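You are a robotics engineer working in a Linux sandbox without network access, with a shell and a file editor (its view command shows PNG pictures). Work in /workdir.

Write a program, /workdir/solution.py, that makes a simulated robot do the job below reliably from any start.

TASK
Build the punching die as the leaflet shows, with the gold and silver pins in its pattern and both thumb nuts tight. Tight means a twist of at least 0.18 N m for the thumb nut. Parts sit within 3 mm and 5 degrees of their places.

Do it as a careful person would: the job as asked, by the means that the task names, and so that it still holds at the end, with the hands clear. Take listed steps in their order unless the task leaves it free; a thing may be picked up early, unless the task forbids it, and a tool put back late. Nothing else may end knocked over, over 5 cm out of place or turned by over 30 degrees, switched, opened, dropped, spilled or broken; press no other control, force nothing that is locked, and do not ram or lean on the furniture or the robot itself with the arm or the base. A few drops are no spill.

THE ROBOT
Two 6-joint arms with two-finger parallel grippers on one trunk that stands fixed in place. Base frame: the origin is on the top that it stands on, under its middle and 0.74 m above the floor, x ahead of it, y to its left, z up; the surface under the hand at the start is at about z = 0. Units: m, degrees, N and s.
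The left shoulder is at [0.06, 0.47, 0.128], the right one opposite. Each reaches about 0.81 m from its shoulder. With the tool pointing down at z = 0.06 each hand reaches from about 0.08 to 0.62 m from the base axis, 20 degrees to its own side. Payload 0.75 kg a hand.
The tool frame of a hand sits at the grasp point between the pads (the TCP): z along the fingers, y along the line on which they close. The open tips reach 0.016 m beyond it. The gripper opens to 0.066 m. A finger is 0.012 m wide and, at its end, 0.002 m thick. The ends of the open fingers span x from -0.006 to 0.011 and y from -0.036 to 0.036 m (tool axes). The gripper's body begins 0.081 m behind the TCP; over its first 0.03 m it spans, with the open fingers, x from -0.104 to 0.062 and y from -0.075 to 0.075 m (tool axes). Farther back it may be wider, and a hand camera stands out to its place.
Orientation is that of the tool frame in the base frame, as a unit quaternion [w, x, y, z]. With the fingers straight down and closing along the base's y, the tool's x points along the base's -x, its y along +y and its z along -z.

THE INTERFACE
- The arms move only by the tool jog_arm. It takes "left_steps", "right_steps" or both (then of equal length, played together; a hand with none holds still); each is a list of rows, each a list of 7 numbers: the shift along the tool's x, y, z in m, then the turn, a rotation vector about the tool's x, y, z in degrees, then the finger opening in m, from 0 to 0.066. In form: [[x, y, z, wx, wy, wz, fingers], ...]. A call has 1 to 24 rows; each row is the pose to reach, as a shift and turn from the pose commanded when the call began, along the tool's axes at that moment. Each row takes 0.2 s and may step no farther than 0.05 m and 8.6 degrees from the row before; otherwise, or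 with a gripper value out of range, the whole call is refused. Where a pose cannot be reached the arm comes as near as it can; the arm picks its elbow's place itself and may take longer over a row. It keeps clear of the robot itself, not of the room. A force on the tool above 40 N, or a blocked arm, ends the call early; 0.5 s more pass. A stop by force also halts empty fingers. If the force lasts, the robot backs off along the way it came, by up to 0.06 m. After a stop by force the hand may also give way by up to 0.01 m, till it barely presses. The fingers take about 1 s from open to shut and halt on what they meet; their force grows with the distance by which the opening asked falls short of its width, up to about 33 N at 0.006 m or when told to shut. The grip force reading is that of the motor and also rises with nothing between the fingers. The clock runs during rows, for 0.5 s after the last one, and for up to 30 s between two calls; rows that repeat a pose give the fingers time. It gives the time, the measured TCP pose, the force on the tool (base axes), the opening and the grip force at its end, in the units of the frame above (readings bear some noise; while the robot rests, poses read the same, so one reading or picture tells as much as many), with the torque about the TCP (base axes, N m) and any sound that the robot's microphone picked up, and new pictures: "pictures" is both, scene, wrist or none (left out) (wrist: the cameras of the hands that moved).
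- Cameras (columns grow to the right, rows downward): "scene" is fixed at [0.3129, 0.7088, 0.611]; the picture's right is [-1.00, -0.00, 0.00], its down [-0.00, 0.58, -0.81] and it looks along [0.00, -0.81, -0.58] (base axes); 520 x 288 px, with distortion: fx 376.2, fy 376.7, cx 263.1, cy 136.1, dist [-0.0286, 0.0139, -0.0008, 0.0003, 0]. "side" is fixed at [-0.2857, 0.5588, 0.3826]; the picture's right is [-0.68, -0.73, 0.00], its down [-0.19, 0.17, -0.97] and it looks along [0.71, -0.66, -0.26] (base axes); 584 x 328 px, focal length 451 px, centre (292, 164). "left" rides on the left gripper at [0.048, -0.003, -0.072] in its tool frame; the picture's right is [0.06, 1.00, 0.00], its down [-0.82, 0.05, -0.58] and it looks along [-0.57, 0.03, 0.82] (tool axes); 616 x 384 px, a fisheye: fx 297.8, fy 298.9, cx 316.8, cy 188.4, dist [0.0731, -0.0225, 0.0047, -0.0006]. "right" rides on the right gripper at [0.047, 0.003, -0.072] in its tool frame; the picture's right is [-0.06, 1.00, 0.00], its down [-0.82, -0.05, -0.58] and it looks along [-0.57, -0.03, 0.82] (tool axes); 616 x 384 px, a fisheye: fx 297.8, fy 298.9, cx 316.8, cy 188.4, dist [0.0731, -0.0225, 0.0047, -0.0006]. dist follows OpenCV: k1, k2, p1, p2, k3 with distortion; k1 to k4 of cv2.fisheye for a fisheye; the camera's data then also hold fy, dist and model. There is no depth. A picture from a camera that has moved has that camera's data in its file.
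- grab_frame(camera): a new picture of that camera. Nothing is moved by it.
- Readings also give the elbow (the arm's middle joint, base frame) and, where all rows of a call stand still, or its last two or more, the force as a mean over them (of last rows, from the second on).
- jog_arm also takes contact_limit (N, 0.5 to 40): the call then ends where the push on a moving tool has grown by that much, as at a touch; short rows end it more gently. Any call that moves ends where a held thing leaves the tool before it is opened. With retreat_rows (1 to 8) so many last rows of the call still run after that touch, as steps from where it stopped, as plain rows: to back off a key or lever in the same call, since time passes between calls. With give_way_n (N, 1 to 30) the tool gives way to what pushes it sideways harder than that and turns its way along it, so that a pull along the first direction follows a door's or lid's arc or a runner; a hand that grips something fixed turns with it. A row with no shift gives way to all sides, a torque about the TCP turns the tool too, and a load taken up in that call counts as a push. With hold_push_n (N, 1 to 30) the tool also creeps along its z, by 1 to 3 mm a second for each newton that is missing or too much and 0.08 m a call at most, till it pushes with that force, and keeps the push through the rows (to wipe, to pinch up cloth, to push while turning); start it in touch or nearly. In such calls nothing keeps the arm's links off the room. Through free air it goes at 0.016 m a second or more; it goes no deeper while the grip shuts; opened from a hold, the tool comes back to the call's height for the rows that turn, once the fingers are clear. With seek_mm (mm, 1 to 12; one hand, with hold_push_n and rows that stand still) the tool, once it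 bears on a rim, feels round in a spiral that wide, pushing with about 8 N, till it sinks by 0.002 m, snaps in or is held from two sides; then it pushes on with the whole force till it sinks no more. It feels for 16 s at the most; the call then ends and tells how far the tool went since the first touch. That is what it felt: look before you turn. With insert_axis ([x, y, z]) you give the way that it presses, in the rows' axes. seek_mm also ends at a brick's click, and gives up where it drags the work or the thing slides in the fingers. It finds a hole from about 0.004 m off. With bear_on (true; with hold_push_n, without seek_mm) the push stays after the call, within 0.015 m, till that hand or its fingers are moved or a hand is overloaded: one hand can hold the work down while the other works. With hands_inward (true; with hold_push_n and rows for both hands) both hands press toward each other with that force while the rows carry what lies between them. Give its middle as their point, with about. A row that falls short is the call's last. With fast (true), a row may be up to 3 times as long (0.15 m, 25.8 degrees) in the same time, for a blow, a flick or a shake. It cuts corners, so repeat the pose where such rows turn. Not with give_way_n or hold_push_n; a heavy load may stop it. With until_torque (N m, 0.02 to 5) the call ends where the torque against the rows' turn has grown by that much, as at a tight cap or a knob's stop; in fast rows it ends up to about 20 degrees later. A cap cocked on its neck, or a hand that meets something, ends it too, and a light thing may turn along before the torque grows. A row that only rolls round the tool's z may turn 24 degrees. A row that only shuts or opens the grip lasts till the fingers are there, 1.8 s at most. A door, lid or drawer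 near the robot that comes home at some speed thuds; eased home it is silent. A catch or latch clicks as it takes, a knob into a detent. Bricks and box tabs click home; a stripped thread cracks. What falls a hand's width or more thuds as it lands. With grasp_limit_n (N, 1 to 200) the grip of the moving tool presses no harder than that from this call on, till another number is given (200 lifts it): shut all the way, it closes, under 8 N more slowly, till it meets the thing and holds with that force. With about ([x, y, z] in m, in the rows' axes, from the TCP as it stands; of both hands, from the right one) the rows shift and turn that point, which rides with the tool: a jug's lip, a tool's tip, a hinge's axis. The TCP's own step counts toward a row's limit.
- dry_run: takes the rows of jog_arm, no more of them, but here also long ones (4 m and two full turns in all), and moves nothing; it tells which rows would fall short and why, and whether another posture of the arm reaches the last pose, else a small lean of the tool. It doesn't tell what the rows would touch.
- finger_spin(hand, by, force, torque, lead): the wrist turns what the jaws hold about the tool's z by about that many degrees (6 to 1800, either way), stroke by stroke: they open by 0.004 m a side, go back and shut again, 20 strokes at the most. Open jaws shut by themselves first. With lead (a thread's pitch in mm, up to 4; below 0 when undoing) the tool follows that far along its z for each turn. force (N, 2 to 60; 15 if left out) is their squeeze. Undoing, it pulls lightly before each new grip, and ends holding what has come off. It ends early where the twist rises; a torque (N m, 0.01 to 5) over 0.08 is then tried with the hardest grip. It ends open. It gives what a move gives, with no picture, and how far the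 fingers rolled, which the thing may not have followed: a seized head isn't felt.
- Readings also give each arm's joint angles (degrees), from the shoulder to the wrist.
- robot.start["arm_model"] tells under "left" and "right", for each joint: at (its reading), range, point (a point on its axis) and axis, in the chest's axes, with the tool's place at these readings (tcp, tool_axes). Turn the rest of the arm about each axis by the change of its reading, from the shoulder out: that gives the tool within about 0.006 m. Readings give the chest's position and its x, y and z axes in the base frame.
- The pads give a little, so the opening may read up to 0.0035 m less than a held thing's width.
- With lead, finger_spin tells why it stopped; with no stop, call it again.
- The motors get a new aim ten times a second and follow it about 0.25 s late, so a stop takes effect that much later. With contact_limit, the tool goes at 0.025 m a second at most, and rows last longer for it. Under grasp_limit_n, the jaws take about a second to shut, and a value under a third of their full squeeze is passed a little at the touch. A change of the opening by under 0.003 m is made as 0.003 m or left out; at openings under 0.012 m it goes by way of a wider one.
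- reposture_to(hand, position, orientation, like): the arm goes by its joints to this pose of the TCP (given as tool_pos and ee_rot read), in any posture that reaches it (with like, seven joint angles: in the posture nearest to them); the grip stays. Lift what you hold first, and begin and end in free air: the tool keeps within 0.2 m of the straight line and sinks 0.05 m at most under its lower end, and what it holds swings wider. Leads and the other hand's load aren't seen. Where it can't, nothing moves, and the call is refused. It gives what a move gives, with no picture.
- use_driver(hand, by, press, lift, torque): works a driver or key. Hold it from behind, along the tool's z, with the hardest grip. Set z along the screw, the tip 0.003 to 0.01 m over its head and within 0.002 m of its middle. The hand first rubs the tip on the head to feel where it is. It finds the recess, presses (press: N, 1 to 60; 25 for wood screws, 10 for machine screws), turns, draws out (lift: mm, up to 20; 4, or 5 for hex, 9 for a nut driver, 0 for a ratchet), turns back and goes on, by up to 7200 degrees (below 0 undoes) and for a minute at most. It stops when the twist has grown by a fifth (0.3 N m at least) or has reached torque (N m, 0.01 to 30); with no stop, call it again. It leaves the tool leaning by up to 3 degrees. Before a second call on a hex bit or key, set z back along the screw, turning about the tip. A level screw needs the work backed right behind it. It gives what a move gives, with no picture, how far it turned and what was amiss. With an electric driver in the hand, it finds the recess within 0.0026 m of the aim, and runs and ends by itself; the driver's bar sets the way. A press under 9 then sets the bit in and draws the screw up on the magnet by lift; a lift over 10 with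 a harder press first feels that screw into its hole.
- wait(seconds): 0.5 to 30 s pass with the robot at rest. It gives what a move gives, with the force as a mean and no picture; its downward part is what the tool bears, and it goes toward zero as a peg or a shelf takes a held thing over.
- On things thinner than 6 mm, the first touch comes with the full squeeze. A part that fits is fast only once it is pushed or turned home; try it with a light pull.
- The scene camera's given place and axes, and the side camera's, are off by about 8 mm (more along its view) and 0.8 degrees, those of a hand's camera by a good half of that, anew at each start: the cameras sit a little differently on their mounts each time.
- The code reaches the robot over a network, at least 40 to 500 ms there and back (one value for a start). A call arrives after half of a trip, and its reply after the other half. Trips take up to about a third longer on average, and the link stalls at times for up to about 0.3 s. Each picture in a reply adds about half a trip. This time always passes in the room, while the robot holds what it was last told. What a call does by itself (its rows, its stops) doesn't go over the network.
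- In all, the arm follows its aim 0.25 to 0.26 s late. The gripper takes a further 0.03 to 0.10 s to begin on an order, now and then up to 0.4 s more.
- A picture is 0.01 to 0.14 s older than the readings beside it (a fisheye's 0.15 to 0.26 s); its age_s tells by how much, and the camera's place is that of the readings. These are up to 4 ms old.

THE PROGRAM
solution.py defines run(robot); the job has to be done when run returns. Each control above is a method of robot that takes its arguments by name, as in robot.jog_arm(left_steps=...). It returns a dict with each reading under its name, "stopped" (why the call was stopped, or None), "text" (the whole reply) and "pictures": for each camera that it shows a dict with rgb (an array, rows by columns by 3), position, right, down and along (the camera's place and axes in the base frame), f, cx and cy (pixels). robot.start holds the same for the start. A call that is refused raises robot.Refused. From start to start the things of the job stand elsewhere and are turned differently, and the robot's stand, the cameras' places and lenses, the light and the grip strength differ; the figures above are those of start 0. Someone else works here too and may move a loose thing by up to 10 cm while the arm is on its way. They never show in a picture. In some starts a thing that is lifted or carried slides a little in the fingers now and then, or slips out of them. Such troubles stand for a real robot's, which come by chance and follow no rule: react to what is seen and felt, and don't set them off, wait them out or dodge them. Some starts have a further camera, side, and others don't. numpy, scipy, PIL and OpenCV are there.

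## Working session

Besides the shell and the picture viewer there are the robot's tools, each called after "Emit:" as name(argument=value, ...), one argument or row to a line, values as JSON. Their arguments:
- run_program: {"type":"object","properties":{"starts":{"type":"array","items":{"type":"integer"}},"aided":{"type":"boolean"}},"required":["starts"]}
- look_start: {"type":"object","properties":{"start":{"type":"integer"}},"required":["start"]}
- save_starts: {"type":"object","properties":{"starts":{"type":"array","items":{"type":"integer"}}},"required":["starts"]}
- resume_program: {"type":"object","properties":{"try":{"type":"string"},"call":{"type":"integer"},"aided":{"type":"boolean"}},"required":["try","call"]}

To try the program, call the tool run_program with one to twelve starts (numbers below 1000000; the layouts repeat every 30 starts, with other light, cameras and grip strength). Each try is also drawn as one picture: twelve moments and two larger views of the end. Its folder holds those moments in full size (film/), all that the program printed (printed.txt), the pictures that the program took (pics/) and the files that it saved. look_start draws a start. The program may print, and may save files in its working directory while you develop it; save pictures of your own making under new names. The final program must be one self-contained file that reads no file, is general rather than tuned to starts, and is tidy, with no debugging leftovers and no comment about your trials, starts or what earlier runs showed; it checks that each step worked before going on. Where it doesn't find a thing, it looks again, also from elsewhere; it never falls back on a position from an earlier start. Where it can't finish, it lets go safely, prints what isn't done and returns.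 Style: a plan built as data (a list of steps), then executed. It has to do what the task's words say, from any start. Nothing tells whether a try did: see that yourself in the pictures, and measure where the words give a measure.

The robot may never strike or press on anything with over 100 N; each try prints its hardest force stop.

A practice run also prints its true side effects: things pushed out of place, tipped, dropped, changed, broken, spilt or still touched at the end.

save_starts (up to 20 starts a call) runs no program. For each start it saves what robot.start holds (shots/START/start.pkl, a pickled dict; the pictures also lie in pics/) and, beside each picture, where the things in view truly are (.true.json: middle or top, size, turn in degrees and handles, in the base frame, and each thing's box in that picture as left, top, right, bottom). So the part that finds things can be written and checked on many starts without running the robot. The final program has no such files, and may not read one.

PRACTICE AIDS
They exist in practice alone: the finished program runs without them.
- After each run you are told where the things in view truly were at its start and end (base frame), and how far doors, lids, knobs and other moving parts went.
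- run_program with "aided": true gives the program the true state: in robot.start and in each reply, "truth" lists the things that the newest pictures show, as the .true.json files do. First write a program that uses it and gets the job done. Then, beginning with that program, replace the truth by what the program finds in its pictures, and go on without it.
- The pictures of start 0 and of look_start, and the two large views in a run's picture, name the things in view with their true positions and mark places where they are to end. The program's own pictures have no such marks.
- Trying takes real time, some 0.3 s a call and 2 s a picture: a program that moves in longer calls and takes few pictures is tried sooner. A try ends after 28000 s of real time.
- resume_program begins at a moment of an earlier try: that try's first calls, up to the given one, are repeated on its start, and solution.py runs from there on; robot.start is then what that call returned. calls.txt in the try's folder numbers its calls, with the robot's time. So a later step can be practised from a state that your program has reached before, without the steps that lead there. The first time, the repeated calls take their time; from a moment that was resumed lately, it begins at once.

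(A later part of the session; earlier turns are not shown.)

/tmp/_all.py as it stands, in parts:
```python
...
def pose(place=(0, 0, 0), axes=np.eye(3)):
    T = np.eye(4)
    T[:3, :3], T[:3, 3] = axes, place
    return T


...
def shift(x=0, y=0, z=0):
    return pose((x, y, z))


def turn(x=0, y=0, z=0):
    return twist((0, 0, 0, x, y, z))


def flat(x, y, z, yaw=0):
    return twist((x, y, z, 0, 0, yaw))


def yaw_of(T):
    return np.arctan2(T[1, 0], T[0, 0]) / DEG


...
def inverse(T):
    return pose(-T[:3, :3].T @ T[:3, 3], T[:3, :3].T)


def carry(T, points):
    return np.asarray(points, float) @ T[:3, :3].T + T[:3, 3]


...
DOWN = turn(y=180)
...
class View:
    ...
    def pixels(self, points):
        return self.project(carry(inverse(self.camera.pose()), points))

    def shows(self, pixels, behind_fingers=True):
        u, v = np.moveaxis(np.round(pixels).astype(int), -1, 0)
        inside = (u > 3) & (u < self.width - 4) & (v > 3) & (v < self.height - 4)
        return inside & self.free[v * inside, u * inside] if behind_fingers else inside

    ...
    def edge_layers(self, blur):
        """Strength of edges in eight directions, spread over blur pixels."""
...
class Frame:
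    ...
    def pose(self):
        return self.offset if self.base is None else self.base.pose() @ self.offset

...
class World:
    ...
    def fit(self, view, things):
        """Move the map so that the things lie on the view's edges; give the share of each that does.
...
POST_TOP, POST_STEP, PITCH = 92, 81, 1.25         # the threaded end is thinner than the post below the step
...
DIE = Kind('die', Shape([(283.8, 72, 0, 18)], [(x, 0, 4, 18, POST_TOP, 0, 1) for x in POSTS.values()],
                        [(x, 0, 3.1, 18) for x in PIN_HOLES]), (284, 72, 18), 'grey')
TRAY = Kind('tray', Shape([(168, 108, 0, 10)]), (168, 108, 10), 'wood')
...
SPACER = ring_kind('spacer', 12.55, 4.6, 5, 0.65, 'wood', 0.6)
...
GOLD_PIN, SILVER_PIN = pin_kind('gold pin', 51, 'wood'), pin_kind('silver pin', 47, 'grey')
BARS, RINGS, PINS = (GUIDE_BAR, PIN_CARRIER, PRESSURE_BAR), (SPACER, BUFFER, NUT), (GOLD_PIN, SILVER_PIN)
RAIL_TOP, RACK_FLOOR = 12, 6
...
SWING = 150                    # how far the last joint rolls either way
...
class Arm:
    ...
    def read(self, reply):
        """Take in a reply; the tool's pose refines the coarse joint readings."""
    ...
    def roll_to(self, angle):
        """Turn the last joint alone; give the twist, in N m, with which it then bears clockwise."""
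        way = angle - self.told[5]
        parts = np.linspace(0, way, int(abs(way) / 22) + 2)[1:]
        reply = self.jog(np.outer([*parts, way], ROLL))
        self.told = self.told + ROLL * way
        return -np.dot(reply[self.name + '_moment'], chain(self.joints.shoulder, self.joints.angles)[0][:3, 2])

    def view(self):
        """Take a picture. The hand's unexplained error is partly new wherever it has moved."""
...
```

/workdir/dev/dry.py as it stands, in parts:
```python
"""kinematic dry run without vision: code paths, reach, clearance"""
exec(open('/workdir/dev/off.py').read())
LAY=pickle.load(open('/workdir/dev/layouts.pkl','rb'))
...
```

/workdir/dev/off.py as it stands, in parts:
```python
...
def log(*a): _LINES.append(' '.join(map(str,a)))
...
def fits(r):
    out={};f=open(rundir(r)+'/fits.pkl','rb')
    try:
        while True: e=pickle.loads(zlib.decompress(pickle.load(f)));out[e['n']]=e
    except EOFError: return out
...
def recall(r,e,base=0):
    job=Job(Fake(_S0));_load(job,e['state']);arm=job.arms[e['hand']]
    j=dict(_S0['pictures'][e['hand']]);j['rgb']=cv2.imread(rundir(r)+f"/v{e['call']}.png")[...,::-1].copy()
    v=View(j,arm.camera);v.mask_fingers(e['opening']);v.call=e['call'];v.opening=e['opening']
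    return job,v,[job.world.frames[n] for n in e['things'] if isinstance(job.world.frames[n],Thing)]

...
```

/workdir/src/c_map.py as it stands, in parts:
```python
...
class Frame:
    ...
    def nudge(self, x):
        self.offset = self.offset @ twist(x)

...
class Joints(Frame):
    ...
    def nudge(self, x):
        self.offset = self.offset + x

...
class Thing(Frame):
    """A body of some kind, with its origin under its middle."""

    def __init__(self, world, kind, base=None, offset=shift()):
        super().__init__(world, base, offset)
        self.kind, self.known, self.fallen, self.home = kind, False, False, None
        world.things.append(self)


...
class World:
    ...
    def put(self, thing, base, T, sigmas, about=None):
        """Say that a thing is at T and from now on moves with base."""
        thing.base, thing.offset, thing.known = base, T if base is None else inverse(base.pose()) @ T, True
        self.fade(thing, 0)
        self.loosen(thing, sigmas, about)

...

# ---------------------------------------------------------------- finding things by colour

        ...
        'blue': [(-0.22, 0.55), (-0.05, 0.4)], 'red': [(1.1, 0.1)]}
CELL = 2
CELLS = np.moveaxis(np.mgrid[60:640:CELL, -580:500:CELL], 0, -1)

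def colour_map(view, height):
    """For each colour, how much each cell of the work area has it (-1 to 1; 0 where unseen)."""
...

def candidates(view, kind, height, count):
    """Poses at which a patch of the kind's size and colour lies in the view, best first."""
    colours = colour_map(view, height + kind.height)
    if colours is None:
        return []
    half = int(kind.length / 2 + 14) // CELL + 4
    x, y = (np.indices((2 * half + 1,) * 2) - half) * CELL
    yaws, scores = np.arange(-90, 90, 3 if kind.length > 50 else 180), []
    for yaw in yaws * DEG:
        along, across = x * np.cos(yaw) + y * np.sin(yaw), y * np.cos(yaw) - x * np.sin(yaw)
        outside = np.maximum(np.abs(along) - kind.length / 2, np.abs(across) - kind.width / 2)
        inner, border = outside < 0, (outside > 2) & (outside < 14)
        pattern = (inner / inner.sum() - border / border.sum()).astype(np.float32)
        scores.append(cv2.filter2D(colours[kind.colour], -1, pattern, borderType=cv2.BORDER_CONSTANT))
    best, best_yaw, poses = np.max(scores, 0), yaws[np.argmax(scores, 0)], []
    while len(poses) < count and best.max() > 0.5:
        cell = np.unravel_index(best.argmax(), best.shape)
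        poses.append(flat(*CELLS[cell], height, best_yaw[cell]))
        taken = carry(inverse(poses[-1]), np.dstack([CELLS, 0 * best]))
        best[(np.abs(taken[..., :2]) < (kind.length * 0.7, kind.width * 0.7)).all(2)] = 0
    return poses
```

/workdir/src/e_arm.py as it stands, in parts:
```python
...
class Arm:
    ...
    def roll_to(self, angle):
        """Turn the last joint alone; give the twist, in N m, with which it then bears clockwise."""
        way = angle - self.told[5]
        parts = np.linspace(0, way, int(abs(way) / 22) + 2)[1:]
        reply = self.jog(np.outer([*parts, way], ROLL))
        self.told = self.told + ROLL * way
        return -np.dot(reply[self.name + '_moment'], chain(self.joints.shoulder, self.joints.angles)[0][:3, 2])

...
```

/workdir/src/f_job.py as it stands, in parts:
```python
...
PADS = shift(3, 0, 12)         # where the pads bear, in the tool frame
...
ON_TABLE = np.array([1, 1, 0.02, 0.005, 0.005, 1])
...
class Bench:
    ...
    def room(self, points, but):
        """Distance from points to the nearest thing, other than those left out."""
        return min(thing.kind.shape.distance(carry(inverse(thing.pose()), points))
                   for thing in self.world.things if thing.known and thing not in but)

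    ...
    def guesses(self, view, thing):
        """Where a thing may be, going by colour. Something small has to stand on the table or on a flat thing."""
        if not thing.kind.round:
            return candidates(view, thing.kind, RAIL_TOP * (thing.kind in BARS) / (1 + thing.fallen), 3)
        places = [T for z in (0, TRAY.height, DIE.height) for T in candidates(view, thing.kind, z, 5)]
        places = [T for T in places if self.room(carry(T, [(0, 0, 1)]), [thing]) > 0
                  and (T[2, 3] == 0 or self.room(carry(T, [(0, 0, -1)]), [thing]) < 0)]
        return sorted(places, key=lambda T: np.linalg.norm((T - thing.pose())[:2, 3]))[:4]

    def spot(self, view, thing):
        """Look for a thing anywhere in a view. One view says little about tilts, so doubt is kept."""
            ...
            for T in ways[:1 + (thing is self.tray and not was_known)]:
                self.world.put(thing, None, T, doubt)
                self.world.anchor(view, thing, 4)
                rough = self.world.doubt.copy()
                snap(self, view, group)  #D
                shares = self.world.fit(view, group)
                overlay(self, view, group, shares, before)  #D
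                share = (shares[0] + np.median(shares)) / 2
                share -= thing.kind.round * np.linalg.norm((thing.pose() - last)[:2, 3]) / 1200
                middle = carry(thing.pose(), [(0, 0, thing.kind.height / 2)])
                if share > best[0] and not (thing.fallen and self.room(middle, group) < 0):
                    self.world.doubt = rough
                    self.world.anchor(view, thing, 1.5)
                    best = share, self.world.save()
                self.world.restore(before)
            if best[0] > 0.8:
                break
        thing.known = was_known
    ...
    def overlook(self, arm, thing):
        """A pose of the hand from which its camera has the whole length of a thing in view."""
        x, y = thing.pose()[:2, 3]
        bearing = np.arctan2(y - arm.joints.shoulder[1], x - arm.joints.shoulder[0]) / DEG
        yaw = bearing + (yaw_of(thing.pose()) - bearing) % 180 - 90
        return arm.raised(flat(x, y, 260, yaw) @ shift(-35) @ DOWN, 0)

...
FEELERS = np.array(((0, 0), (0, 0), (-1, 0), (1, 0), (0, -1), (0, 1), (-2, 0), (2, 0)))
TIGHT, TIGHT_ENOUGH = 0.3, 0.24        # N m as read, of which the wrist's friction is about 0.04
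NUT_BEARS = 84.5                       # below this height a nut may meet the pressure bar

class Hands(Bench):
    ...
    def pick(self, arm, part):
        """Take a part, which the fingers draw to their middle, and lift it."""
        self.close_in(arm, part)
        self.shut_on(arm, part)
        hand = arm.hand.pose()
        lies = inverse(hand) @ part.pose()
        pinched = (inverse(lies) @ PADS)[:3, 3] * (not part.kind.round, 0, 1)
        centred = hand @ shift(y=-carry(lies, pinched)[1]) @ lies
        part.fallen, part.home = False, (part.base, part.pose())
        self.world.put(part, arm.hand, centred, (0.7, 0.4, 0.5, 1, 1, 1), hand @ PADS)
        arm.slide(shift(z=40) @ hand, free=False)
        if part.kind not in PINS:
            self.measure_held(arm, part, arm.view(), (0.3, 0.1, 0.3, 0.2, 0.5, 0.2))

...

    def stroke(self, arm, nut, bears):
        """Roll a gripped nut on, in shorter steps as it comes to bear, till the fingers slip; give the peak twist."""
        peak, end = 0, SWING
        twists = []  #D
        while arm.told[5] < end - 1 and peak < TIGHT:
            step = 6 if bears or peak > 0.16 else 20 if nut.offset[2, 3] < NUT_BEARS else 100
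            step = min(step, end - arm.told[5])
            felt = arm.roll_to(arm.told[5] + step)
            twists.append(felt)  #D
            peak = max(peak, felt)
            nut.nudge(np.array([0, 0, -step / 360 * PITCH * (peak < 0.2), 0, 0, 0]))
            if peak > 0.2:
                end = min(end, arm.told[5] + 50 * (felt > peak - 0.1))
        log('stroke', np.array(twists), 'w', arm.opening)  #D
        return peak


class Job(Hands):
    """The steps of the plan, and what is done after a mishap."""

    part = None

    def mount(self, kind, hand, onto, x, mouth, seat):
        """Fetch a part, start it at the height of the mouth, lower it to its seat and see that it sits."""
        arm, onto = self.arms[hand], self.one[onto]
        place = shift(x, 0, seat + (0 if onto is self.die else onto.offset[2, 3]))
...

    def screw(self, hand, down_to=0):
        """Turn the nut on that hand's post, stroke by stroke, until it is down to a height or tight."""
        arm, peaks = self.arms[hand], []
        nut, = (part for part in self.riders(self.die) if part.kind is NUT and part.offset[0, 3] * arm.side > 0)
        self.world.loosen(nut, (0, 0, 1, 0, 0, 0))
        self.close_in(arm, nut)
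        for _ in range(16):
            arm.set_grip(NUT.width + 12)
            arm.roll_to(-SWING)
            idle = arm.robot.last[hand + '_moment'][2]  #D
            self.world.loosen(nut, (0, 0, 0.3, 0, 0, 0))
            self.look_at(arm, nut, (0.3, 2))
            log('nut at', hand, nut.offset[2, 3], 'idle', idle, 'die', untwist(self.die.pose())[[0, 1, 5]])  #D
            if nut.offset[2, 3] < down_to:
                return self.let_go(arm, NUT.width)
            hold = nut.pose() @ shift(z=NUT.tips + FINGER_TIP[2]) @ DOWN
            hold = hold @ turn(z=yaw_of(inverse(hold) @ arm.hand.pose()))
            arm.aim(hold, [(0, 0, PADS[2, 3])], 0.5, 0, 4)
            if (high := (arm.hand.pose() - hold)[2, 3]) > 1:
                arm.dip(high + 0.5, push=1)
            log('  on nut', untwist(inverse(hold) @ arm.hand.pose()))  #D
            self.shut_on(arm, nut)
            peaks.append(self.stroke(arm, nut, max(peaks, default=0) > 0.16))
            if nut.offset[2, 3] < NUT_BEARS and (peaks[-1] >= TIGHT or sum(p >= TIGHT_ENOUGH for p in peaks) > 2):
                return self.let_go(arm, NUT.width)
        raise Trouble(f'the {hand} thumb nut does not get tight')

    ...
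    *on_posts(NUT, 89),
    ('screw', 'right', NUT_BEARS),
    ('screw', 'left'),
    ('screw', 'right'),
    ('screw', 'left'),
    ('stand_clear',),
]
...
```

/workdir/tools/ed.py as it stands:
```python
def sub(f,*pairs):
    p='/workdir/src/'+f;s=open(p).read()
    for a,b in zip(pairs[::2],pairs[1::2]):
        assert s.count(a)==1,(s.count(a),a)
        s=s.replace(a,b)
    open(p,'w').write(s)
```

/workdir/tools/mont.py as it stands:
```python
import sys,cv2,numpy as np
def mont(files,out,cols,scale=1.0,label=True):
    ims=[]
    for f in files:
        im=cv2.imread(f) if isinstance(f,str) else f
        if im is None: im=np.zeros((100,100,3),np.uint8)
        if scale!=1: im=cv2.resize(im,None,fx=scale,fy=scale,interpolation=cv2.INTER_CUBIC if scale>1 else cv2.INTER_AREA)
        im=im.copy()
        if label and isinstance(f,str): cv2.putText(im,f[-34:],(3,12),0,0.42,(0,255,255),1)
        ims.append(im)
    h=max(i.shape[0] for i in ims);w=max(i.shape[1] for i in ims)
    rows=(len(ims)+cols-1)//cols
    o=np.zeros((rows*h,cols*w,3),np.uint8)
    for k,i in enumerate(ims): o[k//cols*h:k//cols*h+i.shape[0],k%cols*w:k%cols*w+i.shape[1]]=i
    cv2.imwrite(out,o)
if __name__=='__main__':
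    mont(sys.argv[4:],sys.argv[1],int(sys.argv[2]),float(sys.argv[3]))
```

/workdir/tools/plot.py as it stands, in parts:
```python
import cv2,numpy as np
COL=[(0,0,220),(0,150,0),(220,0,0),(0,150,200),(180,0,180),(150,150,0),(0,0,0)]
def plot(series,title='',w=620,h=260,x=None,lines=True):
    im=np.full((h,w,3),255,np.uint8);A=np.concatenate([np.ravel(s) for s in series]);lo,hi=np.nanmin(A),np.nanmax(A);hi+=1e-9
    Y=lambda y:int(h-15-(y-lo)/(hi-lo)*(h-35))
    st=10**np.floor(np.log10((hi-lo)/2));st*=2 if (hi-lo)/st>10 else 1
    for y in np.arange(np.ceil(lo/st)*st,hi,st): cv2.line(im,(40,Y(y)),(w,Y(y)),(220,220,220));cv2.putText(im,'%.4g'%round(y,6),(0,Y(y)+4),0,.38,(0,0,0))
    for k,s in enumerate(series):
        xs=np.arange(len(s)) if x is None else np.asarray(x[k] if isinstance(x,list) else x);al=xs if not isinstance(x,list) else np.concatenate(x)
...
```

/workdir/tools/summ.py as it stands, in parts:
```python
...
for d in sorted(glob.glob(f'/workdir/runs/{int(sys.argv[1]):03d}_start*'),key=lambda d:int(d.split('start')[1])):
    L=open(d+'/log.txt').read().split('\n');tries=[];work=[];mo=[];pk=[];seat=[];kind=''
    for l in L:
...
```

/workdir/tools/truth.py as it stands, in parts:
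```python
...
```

```bash
cd /workdir && cat > dev/lost.py <<'E'
exec(open('/workdir/dev/off.py').read())
import re
def cases():
    out=[]
    for r,n,t in (('31/108',115,(232,-63,0)),('31/108',119,(232,-63,0)),('31/108',123,(232,-63,0)),('31/108',127,(232,-63,0)),('27/1',188,(350,192,10)),('27/1',191,(350,192,10)),('31/104',75,(235,74,0)),('31/107',70,(149,66,0)),('31/109',182,(204,65,0)),('31/9',185,(198,-2,0)),('31/105',36,(214,1,0))):
        job,v,th=recall(r,fits(r)[n]);out.append((f'{r}#{n}',job,v,th[0],np.array(t,float)))
    for d in sorted(glob.glob('/workdir/runs/031_start*')+glob.glob('/workdir/runs/027_start*')):
        r=os.path.basename(d).replace('_start','/');L=open(d+'/log.txt').read();F=fits(r)
        n=[int(m[1]) for m in re.finditer(r'fit#(\d+) tray:0\.[89]',L[:L.index('STEP 9 ')])][-1]
        m=[int(m[1]) for m in re.finditer(r'fit#(\d+) rack:0\.[6-9]',L[:L.index('STEP 7 ')])][-1]
        for nn,ks in((n,(1,3,5)),(m,(1,2,7))):
          for k in ks:
            job,v,th=recall(r,F[nn]);job.world.fit(v,th)
            for t in th: t.known=True
            t=th[k];p=t.pose()[:3,3].copy()
            if t.kind in PINS:
                t.kind=GOLD_PIN if k==2 else SILVER_PIN;p[2]=6
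            if v.shows(v.pixels(p+(0,0,t.kind.height))): out.append((f'{r}#{nn}',job,v,t,p))
    return out
E
cat > /tmp/t1.py <<'E'
exec(open('/workdir/dev/lost.py').read())
def circles(view,kind,height,near,count,blur=0):
    x,y=np.mgrid[-130:131:1.5,-130:131:1.5].reshape(2,-1);mid=np.c_[x+near[0],y+near[1],0*x+height+kind.height]
    c=view.pixels(mid);ok=view.shows(c);mid,c=mid[ok],c[ok]
    if not len(c): return []
    L=view.edge_layers(blur) if blur else (view.edge_layers(2),np.pad(view.layers[0],((0,0),(1,1),(1,1))))[1];sc=0
    for a in np.arange(16)*np.pi/8:
        p=view.pixels(mid+np.array([np.cos(a),np.sin(a),0])*kind.width/2);d=p-c
        k=np.round(np.arctan2(d[:,1],d[:,0])/(np.pi/8)).astype(int)%8
        u,v=np.clip(p+1.5,0,(view.width+1,view.height+1)).astype(int).T
        sc=sc+L[k,v,u]/16
    out=[]
    for _ in range(count):
        i=sc.argmax();out.append((mid[i],sc[i]));sc[np.linalg.norm(mid-mid[i],axis=1)<kind.width*.8]=0
    return out
rng=np.random.default_rng(0);R={}
for name,job,v,t,p in cases():
    near=p[:2]+rng.normal(size=2)*30;s=''
    for blur in(0,2):
        cs=circles(v,t.kind,p[2],near,12,blur);d=[np.linalg.norm(c[0][:2]-p[:2]) for c in cs];k=int(np.argmin(d))
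        rank=k if d[k]<6 else 99;R.setdefault((t.kind.name,blur),[]).append(rank)
        s+=f' | rank {rank} d {d[k]:.1f} sc {cs[k][1]:.2f} top {cs[0][1]:.2f}'
    if len(R)<6 or 1: print(name,t.kind,s) if sum(map(len,R.values()))<23 else 0
for k in sorted(R): print(k,R[k])
E
python3 /tmp/t1.py
```

```text
31/108#115 gold pin  | rank 1 d 1.8 sc 0.90 top 0.92 | rank 1 d 1.8 sc 0.87 top 0.88
31/108#119 gold pin  | rank 2 d 0.7 sc 0.71 top 0.92 | rank 2 d 1.4 sc 0.75 top 0.89
31/108#123 gold pin  | rank 2 d 0.9 sc 0.86 top 0.92 | rank 2 d 0.9 sc 0.89 top 0.90
31/108#127 gold pin  | rank 3 d 1.3 sc 0.62 top 0.93 | rank 3 d 1.3 sc 0.61 top 0.90
27/1#188 thumb nut  | rank 0 d 3.4 sc 0.92 top 0.92 | rank 0 d 3.4 sc 0.91 top 0.91
27/1#191 thumb nut  | rank 0 d 3.2 sc 0.88 top 0.88 | rank 0 d 3.2 sc 0.88 top 0.88
31/104#75 buffer  | rank 0 d 0.3 sc 0.87 top 0.87 | rank 0 d 1.6 sc 0.85 top 0.85
31/107#70 buffer  | rank 0 d 0.8 sc 0.85 top 0.85 | rank 0 d 0.8 sc 0.83 top 0.83
31/109#182 thumb nut  | rank 0 d 0.7 sc 0.77 top 0.77 | rank 0 d 0.7 sc 0.74 top 0.74
31/9#185 thumb nut  | rank 0 d 2.0 sc 0.76 top 0.76 | rank 0 d 2.0 sc 0.74 top 0.74
31/105#36 spacer  | rank 0 d 1.5 sc 0.76 top 0.76 | rank 0 d 1.3 sc 0.79 top 0.79
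('buffer', 0) [0, 0, 99, 0, 1, 9, 0, 7, 99, 2, 99, 1, 99, 0, 99, 1, 3, 2, 3, 99, 8, 2]
('buffer', 2) [0, 0, 99, 0, 2, 9, 0, 5, 11, 2, 99, 2, 99, 1, 8, 99, 99, 2, 99, 99, 99, 2]
('gold pin', 0) [1, 2, 2, 3, 11, 3, 4, 5, 1, 3, 6, 6, 6, 2, 99, 4, 3, 2, 99, 0, 4, 5, 0, 1]
('gold pin', 2) [1, 2, 2, 3, 9, 3, 4, 5, 1, 2, 1, 5, 7, 2, 99, 3, 3, 2, 4, 1, 3, 4, 0, 1]
('silver pin', 0) [99, 1, 1, 1, 0, 2, 3, 0, 1, 1, 7, 0, 99, 0, 2, 2, 10, 1, 0, 1, 99, 0, 99, 0, 0, 3, 3, 2, 3, 0, 99, 0, 99, 0, 0, 1, 99, 1, 1, 1]
('silver pin', 2) [99, 1, 2, 1, 1, 5, 3, 0, 3, 1, 8, 2, 99, 0, 3, 1, 6, 1, 0, 1, 99, 0, 99, 0, 1, 3, 3, 2, 5, 1, 11, 0, 99, 0, 3, 0, 99, 1, 1, 1]
('spacer', 0) [0, 4, 4, 1, 1, 3, 99, 99, 99, 0, 2, 4, 2, 0, 0, 1, 0, 99, 0, 1, 1]
('spacer', 2) [0, 4, 4, 1, 1, 3, 99, 99, 99, 0, 2, 4, 0, 0, 1, 1, 0, 99, 2, 1, 2]
('thumb nut', 0) [0, 0, 0, 0, 0, 1, 99, 99, 0, 99, 99, 99, 99, 3, 1, 99, 99, 99, 1, 1, 3, 1, 99, 5]
('thumb nut', 2) [0, 0, 0, 0, 0, 1, 5, 0, 0, 99, 99, 99, 99, 6, 1, 99, 99, 1, 1, 1, 3, 0, 99, 5]
```

```bash
cd /workdir && cat > /tmp/e.py <<'E'
import sys;sys.path.insert(0,'tools')
from ed import sub
sub('c_map.py',"# ---------------------------------------------------------------- finding things by colour","# ---------------------------------------------------------------- finding things",
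'''def candidates(view, kind, height, count):
    """Poses at which a patch of the kind's size and colour lies in the view, best first."""
    colours = colour_map(view, height + kind.height)
    if colours is None:
        return []
    half = int(kind.length / 2 + 14) // CELL + 4
    x, y = (np.indices((2 * half + 1,) * 2) - half) * CELL
    yaws, scores = np.arange(-90, 90, 3 if kind.length > 50 else 180), []
''','''def circles(view, kind, height, near):
    """Scores and poses at which the round top of a thing of that kind may show; those near a place score higher."""
    middles = np.c_[CELLS.reshape(-1, 2), np.full(CELLS.size // 2, height + kind.height)]
    middles = middles[view.shows(view.pixels(middles))]
    centres, layers, found = view.pixels(middles), view.edge_layers(2), []
    scores = -np.linalg.norm(middles[:, :2] - near, axis=1) / FAR_OFF
    for angle in range(0, 360, 20):
        rim = view.pixels(middles + carry(turn(z=angle), (kind.width / 2, 0, 0)))
        u, v = np.clip(rim + 1.5, 0, (view.width + 1, view.height + 1)).astype(int).T
        scores += layers[np.round(np.arctan2(*(rim - centres).T[::-1]) / (np.pi / 8)).astype(int) % 8, v, u] / 18
    while len(found) < 10 and scores.max(initial=0) > 0.3:
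        best = scores.argmax()
        found.append((scores[best], shift(*middles[best, :2], height)))
        scores[np.linalg.norm(middles - middles[best], axis=1) < kind.width * 0.8] = 0
    return found


def patches(view, kind, height):
    """Poses at which a patch of the kind's size and colour lies in the view, best first."""
    colours = colour_map(view, height + kind.height)
    if colours is None:
        return []
    half = int(kind.length / 2 + 14) // CELL + 4
    x, y = (np.indices((2 * half + 1,) * 2) - half) * CELL
    yaws, scores = np.arange(-90, 90, 3), []
''',
"    while len(poses) < count and best.max() > 0.5:","    while len(poses) < 3 and best.max() > 0.5:",
"CELL = 2\n","FAR_OFF = 1200                 # a small thing loses a whole point of its score this far from where it last was\nCELL = 2\n")
sub('f_job.py','''        """Where a thing may be, going by colour. Something small has to stand on the table or on a flat thing."""
        if not thing.kind.round:
            return candidates(view, thing.kind, RAIL_TOP * (thing.kind in BARS) / (1 + thing.fallen), 3)
        places = [T for z in (0, TRAY.height, DIE.height) for T in candidates(view, thing.kind, z, 5)]
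        places = [T for T in places if self.room(carry(T, [(0, 0, 1)]), [thing]) > 0
                  and (T[2, 3] == 0 or self.room(carry(T, [(0, 0, -1)]), [thing]) < 0)]
        return sorted(places, key=lambda T: np.linalg.norm((T - thing.pose())[:2, 3]))[:4]
''','''        """Where a thing may be. Something round has to stand free, on the table or on a flat thing."""
        kind = thing.kind
        if not kind.round:
            return patches(view, kind, RAIL_TOP * (kind in BARS) / (1 + thing.fallen))
        found = [pair for z in (0, TRAY.height, DIE.height) for pair in circles(view, kind, z, thing.pose()[:2, 3])]
        axis = np.linspace((0, 0, 1), (0, 0, kind.height), 12)
        return [T for _, T in sorted(found, key=lambda pair: -pair[0]) if self.room(carry(T, axis), [thing]) > 0
                and (T[2, 3] == 0 or self.room(carry(T, [(0, 0, -1)]), [thing]) < 0)][:4]
''',"[:2, 3]) / 1200\n","[:2, 3]) / FAR_OFF\n",
"flat(x, y, 260, yaw) @ shift(-35) @ DOWN","flat(x, y, 260, yaw) @ shift(-70 if thing.kind.round else -35) @ DOWN")
E
python3 /tmp/e.py; cat > /tmp/t1.py <<'E'
exec(open('/workdir/dev/lost.py').read())
rng=np.random.default_rng(0);R={}
for i,(name,job,v,t,p) in enumerate(cases()):
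    if i>10 and (t.kind in PINS or t.kind is SPACER): continue
    near=p[:2]+rng.normal(size=2)*35
    job.world.put(t,None,flat(*near,0,0),ON_TABLE);t.known,t.fallen=False,True
    t0=time.time();_LINES.clear();ok=job.spot(v,t);d=np.linalg.norm(t.pose()[:3,3]-p)
    R.setdefault(t.kind.name,[]).append(round(d) if ok else None)
    if i<11 or (ok and d>8): print(name,t.kind,ok,round(d,1),[l.split(':')[1][:4] for l in _LINES if 'fit#' in l],round(time.time()-t0,1))
for k in sorted(R): print(k,R[k])
E
python3 /tmp/t1.py
```

```text
31/108#115 gold pin True 1.3 ['0.91'] 0.6
31/108#119 gold pin True 1.0 ['0.90'] 0.5
31/108#123 gold pin True 0.8 ['0.92'] 0.5
31/108#127 gold pin True 1.4 ['0.91'] 0.4
27/1#188 thumb nut True 3.1 ['0.78', '0.00', '0.43', '0.54'] 0.7
27/1#191 thumb nut True 3.0 ['0.82'] 0.5
31/104#75 buffer True 0.2 ['0.81', '0.34', '0.35', '0.63'] 0.7
31/107#70 buffer True 0.2 ['0.82', '0.78', '0.53', '0.54'] 0.7
31/109#182 thumb nut True 0.5 ['0.95'] 0.4
31/9#185 thumb nut True 0.3 ['0.88'] 0.4
31/105#36 spacer True 0.4 ['0.89'] 0.6
buffer [0, 0, 0, 0, 0, 0, 0, 0, 0, 1, 0, 0, 0, 0, 0, 0, 0, 0, 0, 0, 1, 0]
gold pin [1, 1, 1, 1]
spacer [0]
thumb nut [3, 3, 0, 0, 1, 1, None, 0, 0, 0, 0, None, 0, None, 1, None, 0, 1, 0, 0, None, 0, 1, 2]
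```

```bash
cd /workdir && for s in 107 111 106; do echo == $s; awk '/STEP 28 /,0' runs/031_start$s/log.txt | grep -E "STEP|stroke|nut at|on nut|TROUBLE|closed in" | tr -s ' ' | cut -c1-190 | tail -17; done
```

```text
== 107
[869] closed in [ 0.69 0.17 -0.18 -0.07 -0.52 -0.03]
[872] nut at right 83.78 idle -0.07 die [294.85 -28.6 89.59]
[873] on nut [ 0.08 -0.12 -0.76 0.62 0.15 0.06]
[889] stroke [0.04 0.05 0.09 0.06 0.08 0.03 0.09 0.02 0.06 0.08 0.06 0.06 0.09 0.06 0.08] w 26.1
[892] nut at right 82.5 idle 0.0 die [294.68 -28.57 89.57]
[894] on nut [-0.35 0.47 1.14 0.44 -0.64 0.06]
[911] stroke [0.11 0.11 0.14 0.13 0.15 0.12 0.15 0.19 0.23 0.23 0.2 0.25 0.25 0.26 0.25 0.33] w 26.2
[913] STEP 30 screw left t 1486.2 real 2134.83 07:50:23
[924] closed in [ 0.27 -0.14 1.8 -0.02 0.32 0.05]
[927] nut at left 81.75 idle -0.06 die [294.35 -28.46 89.35]
[927] on nut [-0.31 0.32 1.75 0.19 -0.6 0. ]
[932] TROUBLE the left arm stopped early (stopped in row 2 (left hand): the held thing left the tool; the commanded pose is now the measured one)
[945] closed in [0.76 0.18 0.2 0.11 0.2 0.15]
[948] nut at left 81.63 idle 0.0 die [298.86 -27.6 87.37]
[949] on nut [-0.26 -0.06 -0.19 0.02 -0.32 0.02]
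[952] stroke [0.28 0.38] w 25.9
[954] STEP 31 stand_clear t 1549.1 real 2214.3 07:51:42
== 111
[846] STEP 29 screw right t 1711.0 real 2372.26 07:54:43
[854] closed in [ 0.41 0.14 0.16 -0.22 -0.19 -0.05]
[857] nut at right 83.51 idle -0.05 die [300.15 -25.5 90.1 ]
[857] on nut [-0.06 0.32 -0.2 0.26 -0.36 0. ]
[873] stroke [0.05 0.09 0.1 0.05 0.07 0.07 0.04 0.09 0.05 0.08 0.08 0.11 0.1 0.06 0.12] w 26.2
[876] nut at right 82.22 idle 0.04 die [300.18 -25.38 90.12]
[882] on nut [ 0.65 0.12 -0.03 0.47 -0.24 -0.11]
[899] stroke [0.11 0.13 0.11 0.12 0.12 0.15 0.2 0.2 0.16 0.17 0.22 0.24 0.23 0.25 0.24 0.26] w 26.2
[902] nut at right 81.69 idle 0.0 die [300.12 -25.3 90.12]
[908] on nut [ 0.05 -0.06 -0.88 0.55 -0.54 0.11]
[913] stroke [0.18 0.27 0.26 0.31] w 26.2
[915] STEP 30 screw left t 1825.7 real 2565.18 07:57:56
[925] closed in [-0.1 0.45 0.01 0.03 -0.17 0.1 ]
[928] nut at left 81.96 idle 0.01 die [300.12 -25.01 90.12]
[928] on nut [ 0.28 -0.48 -0.8 -0.06 0.03 0. ]
[933] stroke [ 0.14 -0.09 -0.11 0.31] w 12.0
[935] STEP 31 stand_clear t 1870.2 real 2606.71 07:58:38
== 106
[830] STEP 29 screw right t 1565.5 real 2262.0 07:52:06
[838] closed in [ 0.28 -0.45 1.01 -0.15 0.24 -0.2 ]
[841] nut at right 84.13 idle -0.01 die [295.96 -22.11 90.41]
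[843] on nut [ 0.45 0.26 0.39 0.03 -0.21 -0. ]
[859] stroke [0.05 0.06 0.07 0.08 0.08 0.07 0.07 0.03 0.04 0.09 0.07 0.12 0.07 0.13 0.07] w 26.0
[862] nut at right 82.93 idle -0.02 die [295.7 -22.08 90.33]
[866] on nut [ 1.01 -0.29 -0.14 0.11 -0.39 0.01]
[886] stroke [0.08 0.11 0.1 0.13 0.13 0.16 0.17 0.16 0.15 0.2 0.19 0.19 0.2 0.16 0.2 0.24 0.22 0.27 0.25] w 26.4
[889] nut at right 82.28 idle -0.02 die [295.62 -22.08 90.36]
[896] on nut [-0.62 -0.29 2.36 -0.02 -1.01 -0.11]
[904] stroke [0.18 0.23 0.29 0.26 0.27 0.28 0.31] w 26.4
[906] STEP 30 screw left t 1678.8 real 2474.82 07:55:39
[916] closed in [-0.13 0.21 0.55 -0.05 -0.13 0.24]
[919] nut at left 81.92 idle 0.0 die [295.62 -21.65 90.23]
[923] on nut [-0.33 0.05 0.45 0.13 -0.08 0.08]
[926] stroke [0.26 0.51] w 26.4
[928] STEP 31 stand_clear t 1722.0 real 2520.26 07:56:24
```

```bash
cd /workdir && for s in 1 9 104 105 106 107 109 110 111; do echo "== $s"; awk '/STEP 24 /,/STEP 25 /' runs/031_start$s/log.txt | grep -E "held|dipped|worked" | tr -s ' ' | awk '/held/{h=$0; sub(/.*held /,"",h); sub(/\] .*/,"]",h); if(!f){print "first",h; f=1}; next} {print $0, "held", h}' | cut -c1-150; done
```

```text
== 1
first [-0. -0.08 -1.18]
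[575] dipped 0 [ 0.57 0.1 -1.55 0.58 -0.34 0.09] held [ 0.28 -0.36 -1.13]
[587] dipped 1 [ 0.01 -0.02 -4.35 0.02 -0.5 -6.46] held [ 0.51 -0.32 -1.09]
[590] worked 81 [0 0] [-0.03 74.81 0.32 74.43] held [ 0.66 -0.36 -0.93]
== 9
first [-1.78 -0.16 -1.57]
[558] dipped 0 [ 0.1 -0.23 0.43 0.1 -0.42 1.62] held [-1.2 -0.13 -2.05]
[576] dipped 1 [-0.44 -0.03 0.57 -0.44 0.44 1.07] held [-0.59 -0.15 -2.22]
[582] dipped 2 [ 0.1 0.39 -7.91 0.1 0.09 -7.01] held [ 0.88 -0.19 -2.23]
[586] worked 81 [0 0] [-1.04 74.93 -1.01 74.78] held [ 0.75 -0.15 -2.33]
== 104
first [-0.23 -0.12 -1.12]
[509] dipped 0 [ 0.34 0.35 0.64 0.34 0.01 -0.04] held [ 0.17 -0.26 -1.58]
[519] dipped 1 [-0.55 -0.57 0.26 -0.55 -0.78 0.37] held [ 0.7 -0.27 -1.69]
[529] dipped 2 [-1.61 0.29 -7.31 -1.61 -0.14 -6.69] held [ 1.05 -0.27 -1.76]
[534] worked 81 [0 0] [-0.07 75.54 0.16 74.52] held [ 1.16 -0.27 -1.61]
== 105
first [-0.54 -0.1 -2.19]
[529] dipped 0 [ 0.37 -0.34 0.05 0.37 -0.19 0.44] held [ 0.04 -0.18 -2.6 ]
[534] dipped 1 [ 1.23 1.05 -7.11 1.24 0.67 -5.07] held [ 0.42 -0.21 -2.64]
[539] worked 81 [0 0] [ 0.17 73.98 -0.22 74.15] held [ 0.52 -0.2 -2.51]
== 106
first [-0.28 -0.07 -0.69]
[529] dipped 0 [ 0.17 -0.23 0.19 0.17 -0.38 0.19] held [ 0.19 -0.2 -1.01]
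[538] dipped 1 [ 0.49 0.86 -11.34 0.5 0.41 -9.63] held [ 0.46 -0.22 -0.73]
[543] worked 81 [0 0] [ 0.26 73.13 0.53 79.72] held [ 0.41 -0.2 -0.73]
[548] worked 81 [0 0] [ 0.52 73.44 0.37 79.91] held [ 0.36 -0.19 -0.8 ]
[552] worked 81 [-1 0] [-0.05 74.14 0.09 74.42] held [ 0.31 -0.18 -0.84]
== 107
first [-0.09 0.07 -0.66]
[579] dipped 0 [-0.28 -0.65 -7.15 -0.28 -0.39 -8.42] held [ 0.49 -0.23 -0.93]
[584] worked 81 [0 0] [-0.88 74.8 -0.44 75.31] held [ 1.09 -0.22 -0.9 ]
== 109
first [ 1.22 -0.04 -2.26]
[552] dipped 0 [ 0.23 -0.34 0.3 0.23 -0.75 1.51] held [ 2. -0.17 -2.72]
[561] dipped 1 [ 0.62 -0.96 0.64 0.62 -0.6 1.19] held [ 2.53 -0.2 -2.92]
[569] dipped 2 [ 0.49 0.27 -8.59 0.49 0.16 -7.23] held [ 4.2 -0.21 -2.94]
[574] worked 81 [0 0] [-0.82 74.31 -0.99 76.65] held [ 4.2 -0.2 -2.9]
== 110
first [-1.04 -0.07 -1.16]
[536] dipped 0 [ 0.48 0.97 0.83 0.48 0.61 -0.37] held [-0.16 -0.13 -1.66]
[545] dipped 1 [-1.37 1.97 -0.04 -1.37 2.74 -0.51] held [ 0.47 -0.17 -1.7 ]
[552] dipped 2 [ -1.86 -0.61 -8.33 -1.83 -1.53 -11.92] held [ 0.93 -0.12 -1.96]
[557] worked 81 [0 0] [ 0.5 75.77 0.58 73.76] held [ 0.96 -0.11 -1.94]
== 111
first [-0.01 -0.04 -1.47]
[551] dipped 0 [ 0.76 0.05 -0.23 0.76 -0.13 -0.31] held [ 0.61 -0.15 -1.73]
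[559] dipped 1 [ 2.09 -0.25 -4.06 2.09 -0.71 -4.32] held [ 0.93 -0.18 -1.75]
[564] worked 81 [0 0] [ 0.39 74.25 -0.21 75.19] held [ 0.8 -0.16 -1.79]
```

```bash
cd /workdir && cat > /tmp/e.py <<'E'
import sys;sys.path.insert(0,'tools')
from ed import sub
s=open('src/f_job.py').read()
a=s.index('    def stroke(self');b=s.index('class Job(Hands)')
sub('f_job.py',s[a:b],'''    def stroke(self, arm, nut, wanted):
        """Roll a gripped nut on, in shorter steps as it comes to bear, till it takes a twist or the fingers slip."""
        peak, end, opening = 0, SWING, arm.opening
        twists = []  #D
        while arm.told[5] < end - 1 and peak < wanted:
            step = 3 if nut.twists else 6 if peak > SNUG else 20 if nut.offset[2, 3] < NUT_BEARS else 100
            step = min(step, end - arm.told[5])
            felt = arm.roll_to(arm.told[5] + step)
            twists.append(felt)  #D
            if abs(arm.opening - opening) > 1.5 or felt < peak - 0.1 and peak > SNUG:
                break
            peak = max(peak, felt)
            nut.nudge(np.array([0, 0, -step / 360 * PITCH, 0, 0, 0]))
            if peak > 0.2 or nut.twists:
                end = min(end, arm.told[5] + 70)
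        log('stroke', np.array(twists), 'w', opening, arm.opening)  #D
        if peak > SNUG and nut.offset[2, 3] < NUT_BEARS:
            nut.twists += (peak,)
        return peak


''',
'''    def screw(self, hand, down_to=0):
        """Turn the nut on that hand's post, stroke by stroke, until it is down to a height or tight."""
        arm, peaks = self.arms[hand], []
''','''    def screw(self, hand, wanted, down_to=0):
        """Turn the nut on that hand's post, stroke by stroke, until it takes a twist or is down to a height.

        A nut that runs freely is held on the axis of the last joint, one that bears in the middle of the pads.
        """
        arm = self.arms[hand]
''',
'''            hold = hold @ turn(z=yaw_of(inverse(hold) @ arm.hand.pose()))
''','''            hold = hold @ turn(z=yaw_of(inverse(hold) @ arm.hand.pose())) @ shift(-PADS[0, 3] * bool(nut.twists))
''',
'''            peaks.append(self.stroke(arm, nut, max(peaks, default=0) > 0.16))
            if nut.offset[2, 3] < NUT_BEARS and (peaks[-1] >= TIGHT or sum(p >= TIGHT_ENOUGH for p in peaks) > 2):
''','''            peak = self.stroke(arm, nut, wanted)
            if nut.twists and (peak >= wanted or sum(twist >= TIGHT_ENOUGH for twist in nut.twists) > 2):
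''',
"TIGHT, TIGHT_ENOUGH = 0.3, 0.24        # N m as read, of which the wrist's friction is about 0.04\nNUT_BEARS = 84.5                       # below this height a nut may meet the pressure bar",
"TIGHT, TIGHT_ENOUGH, SNUG = 0.3, 0.25, 0.16    # N m as read, of which the wrist's friction is about 0.04\nNUT_BEARS = 84.5                               # below this height a nut may meet the pressure bar",
'''    ('screw', 'right', NUT_BEARS),
    ('screw', 'left'),
    ('screw', 'right'),
    ('screw', 'left'),
''','''    ('screw', 'right', TIGHT, NUT_BEARS),
    ('screw', 'left', TIGHT),
    ('screw', 'right', TIGHT),
    ('screw', 'left', TIGHT_ENOUGH),
''',
"self.world.put(part, arm.hand, centred, (0.7, 0.4, 0.5, 1, 1, 1), hand @ PADS)",
"doubts = (0.7, 0.4, 0.5, 1, 1, 1) if part.kind.round else (2.5, 0.4, 1.2, 1, 1, 1)\n        self.world.put(part, arm.hand, centred, doubts, hand @ PADS)")
sub('c_map.py','''    """A body of some kind, with its origin under its middle."""
''','''    """A body of some kind, with its origin under its middle.

    home is what it stood on and where, before it was picked up; twists are those that a nut has borne.
    """
''',"self.kind, self.known, self.fallen, self.home = kind, False, False, None","self.kind, self.known, self.fallen, self.home, self.twists = kind, False, False, None, ()")
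E
python3 /tmp/e.py; grep -n "twists" src/*.py | head -30; cat tools/summ.py; python3 dev/dry.py 3
```

```text
src/a_geom.py:88:    T, twists = shift(*shoulder), []
src/a_geom.py:91:        twists.append(np.r_[np.cross(T[:3, 3], T[:3, axis]) * DEG, T[:3, axis]])
src/a_geom.py:92:    return T @ FLANGE, np.array(twists).T
src/c_map.py:43:    home is what it stood on and where, before it was picked up; twists are those that a nut has borne.
src/c_map.py:48:        self.kind, self.known, self.fallen, self.home, self.twists = kind, False, False, None, ()
src/e_arm.py:36:        T, twists = chain(self.joints.shoulder, angles)
src/e_arm.py:37:        effect, miss = adjoint(inverse(T)) @ twists, untwist(inverse(T) @ tool)
src/e_arm.py:68:        """Send twists of the tool as the rows of one call."""
src/e_arm.py:140:        twists = self.joints.sway()
src/e_arm.py:141:        return twists[:3] + np.cross(twists[3:].T, point).T * DEG
src/f_job.py:7:# Standard deviations of twists.
src/f_job.py:406:        twists = []  #D
src/f_job.py:408:            step = 3 if nut.twists else 6 if peak > SNUG else 20 if nut.offset[2, 3] < NUT_BEARS else 100
src/f_job.py:411:            twists.append(felt)  #D
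src/f_job.py:416:            if peak > 0.2 or nut.twists:
src/f_job.py:418:        log('stroke', np.array(twists), 'w', opening, arm.opening)  #D
src/f_job.py:420:            nut.twists += (peak,)
src/f_job.py:467:            hold = hold @ turn(z=yaw_of(inverse(hold) @ arm.hand.pose())) @ shift(-PADS[0, 3] * bool(nut.twists))
src/f_job.py:474:            if nut.twists and (peak >= wanted or sum(twist >= TIGHT_ENOUGH for twist in nut.twists) > 2):
#!/usr/bin/env python3
"""summ.py RUN : per-start statistics from the logs"""
import sys,glob,re,numpy as np
for d in sorted(glob.glob(f'/workdir/runs/{int(sys.argv[1]):03d}_start*'),key=lambda d:int(d.split('start')[1])):
    L=open(d+'/log.txt').read().split('\n');tries=[];work=[];mo=[];pk=[];seat=[];kind=''
    for l in L:
        w=l.replace('[',' ').replace(']',' ').split()
        if len(w)<2: continue
        if w[1]=='thread': kind=w[2][:2]
        if w[1]=='dipped' and int(w[2])>0: tries.append(kind+w[2])
        if w[1]=='worked': work.append(f"{kind}{w[2]}")
        if w[1]=='mounted': mo.append((float(w[2]),float(w[5]),kind))
        if w[1]=='seated' and float(w[2])>4: seat.append(f'{kind}{float(w[2]):.1f}')
        if w[1]=='stroke':
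            t=[float(x) for x in w[2:w.index('w')]]
            if t and max(t)>.2: pk.append(f'{hand[0]}{max(t):.2f}@{z:.1f}')
        if w[1]=='nut': hand=w[3];z=float(w[4])
    rep=[w for a,w in zip(work,work[1:]) if a==w]
    print(d.split('start')[1],'retries',*tries,'| work',*rep,'| seat',*seat,'| mount',min(mo)[::2] if mo else '',max(mo,key=lambda m:m[1])[1:] if mo else '','| nuts',*pk)
3 ok 686 188 1249 [(6.5, 5.6, 'thread pressure bar'), (8.4, 0.4, 'thread silver pin')] (43.1, 19.7, 'pick silver pin')
```

```bash
cd /workdir && sed -i -e 's/nut\.twists/nut.torques/g' -e 's/sum(twist >= TIGHT_ENOUGH for twist in/sum(torque >= TIGHT_ENOUGH for torque in/' -e 's/till it takes a twist or/till it takes a torque or/' -e 's/until it takes a twist or/until it takes a torque or/' src/f_job.py && sed -i -e 's/self.twists =/self.torques =/' -e 's/twists are those that a nut/torques are those that a nut/' src/c_map.py && sed -i 's/give the twist, in N m/give the torque, in N m/' src/e_arm.py && cat build.py && ./build.py resume 31/108 19
```

```text
#!/usr/bin/env python3
"""build.py [final] [resume RUN STEP]"""
import sys,glob,pickle,re
a=sys.argv[1:]
src=''.join(open(f).read() for f in sorted(glob.glob('/workdir/src/[a-y]_*.py')))
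if 'final' in a:
    src=''.join(l for l in src.splitlines(True) if not l.rstrip().endswith('#D'))
else:
    dev=open('/workdir/src/z_dev.py').read()
    if 'resume' in a:
        run,step=a[a.index('resume')+1:][:2];r=run.split('/')+['*'];d=glob.glob(f'/workdir/runs/{int(r[0]):03d}_start{r[1]}')[0];f=open(d+'/checks.pkl','rb')
        while True:
            c=pickle.load(f)
            if c[0]==int(step): break
        if 'as' in a: c=(int(a[a.index('as')+1]),*c[1:])
        dev=dev.replace('RESUME = None',f'RESUME = {c!r}');print('resume',d.split('/')[-1],'call',c[1])
    if 'exp' in a:
        import zlib,base64
        run,n,file=a[a.index('exp')+1:][:3];r=run.split('/')+['*'];d=glob.glob(f'/workdir/runs/{int(r[0]):03d}_start{r[1]}')[0];f=open(d+'/fits.pkl','rb')
        while True:
            e=pickle.loads(zlib.decompress(pickle.load(f)))
            if e['n']==int(n): break
        c=(-1,e['call'],base64.b64encode(zlib.compress(pickle.dumps(e['state']))))
        dev=dev.replace('RESUME = None',f'RESUME = {c!r}')+open(file).read();print('resume',d.split('/')[-1],'call',c[1])
    if 'upto' in a: dev=dev.replace('LAST = None','LAST = '+a[a.index('upto')+1])
    src+=dev
open('/workdir/solution.py','w').write(src);compile(src,'solution.py','exec')
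resume 031_start108 call 375
```

Emit:
resume_program(
  try="031_start108",
  call=375,
)

```text
start 108: the program ran to its end; ended at 1578 s after 575 calls; force stops 0; side effects: none; picture: runs/032_start108/film.png
truly, at the start (base frame, m): guide bar middle [0.305, -0.259, 0.019], turned -14.0 degrees; pin carrier middle [0.279, -0.364, 0.016], turned -14.0 degrees; pressure bar middle [0.292, -0.312, 0.016], turned -14.0 degrees; long punch pin middle [0.437, 0.071, 0.032], turned -87.0 degrees; short punch pin middle [0.435, 0.107, 0.03], turned -87.0 degrees; long punch pin middle [0.438, 0.035, 0.032], turned -87.0 degrees; short punch pin middle [0.44, -0.001, 0.03], turned -87.0 degrees; short punch pin middle [0.445, -0.109, 0.03], turned -87.0 degrees; long punch pin middle [0.442, -0.037, 0.032], turned -87.0 degrees; short punch pin middle [0.446, -0.145, 0.03], turned -87.0 degrees; long punch pin middle [0.443, -0.073, 0.032], turned -87.0 degrees; brass spacer middle [0.246, 0.282, 0.021], turned -100.0 degrees; urethane buffer middle [0.305, 0.272, 0.02], turned -100.0 degrees; brass spacer middle [0.236, 0.223, 0.021], turned -100.0 degrees; urethane buffer middle [0.295, 0.212, 0.02], turned -100.0 degrees; thumb nut middle [0.364, 0.261, 0.017], turned 80.0 degrees
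truly, at the end (base frame, m): guide bar middle [0.297, -0.025, 0.03], turned 90.0 degrees; pin carrier middle [0.297, -0.025, 0.061], turned 90.0 degrees; pressure bar middle [0.296, -0.025, 0.078], turned 90.0 degrees; long punch pin middle [0.298, 0.064, 0.049], turned -105.0 degrees; short punch pin middle [0.297, 0.039, 0.051], turned -119.0 degrees; long punch pin middle [0.298, 0.013, 0.049], turned -79.0 degrees; short punch pin middle [0.297, -0.012, 0.051], turned -159.0 degrees; short punch pin middle [0.298, -0.037, 0.051], turned -60.0 degrees; long punch pin middle [0.298, -0.063, 0.049], turned -84.0 degrees; short punch pin middle [0.297, -0.088, 0.051], turned -59.0 degrees; long punch pin middle [0.297, -0.114, 0.049], turned -75.0 degrees; brass spacer middle [0.297, 0.098, 0.02], turned -140.0 degrees; urethane buffer middle [0.297, 0.097, 0.047], turned -120.0 degrees; brass spacer middle [0.297, -0.147, 0.02], turned -120.0 degrees; urethane buffer middle [0.297, -0.147, 0.047], turned -154.0 degrees; thumb nut middle [0.297, 0.097, 0.089], turned -130.0 degrees
trouble ('mount', gold pin, 'right') 385 the right arm stopped early (stopped in row 19 (right hand): the held thing left the tool;
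all steps done 950 1578.2
```

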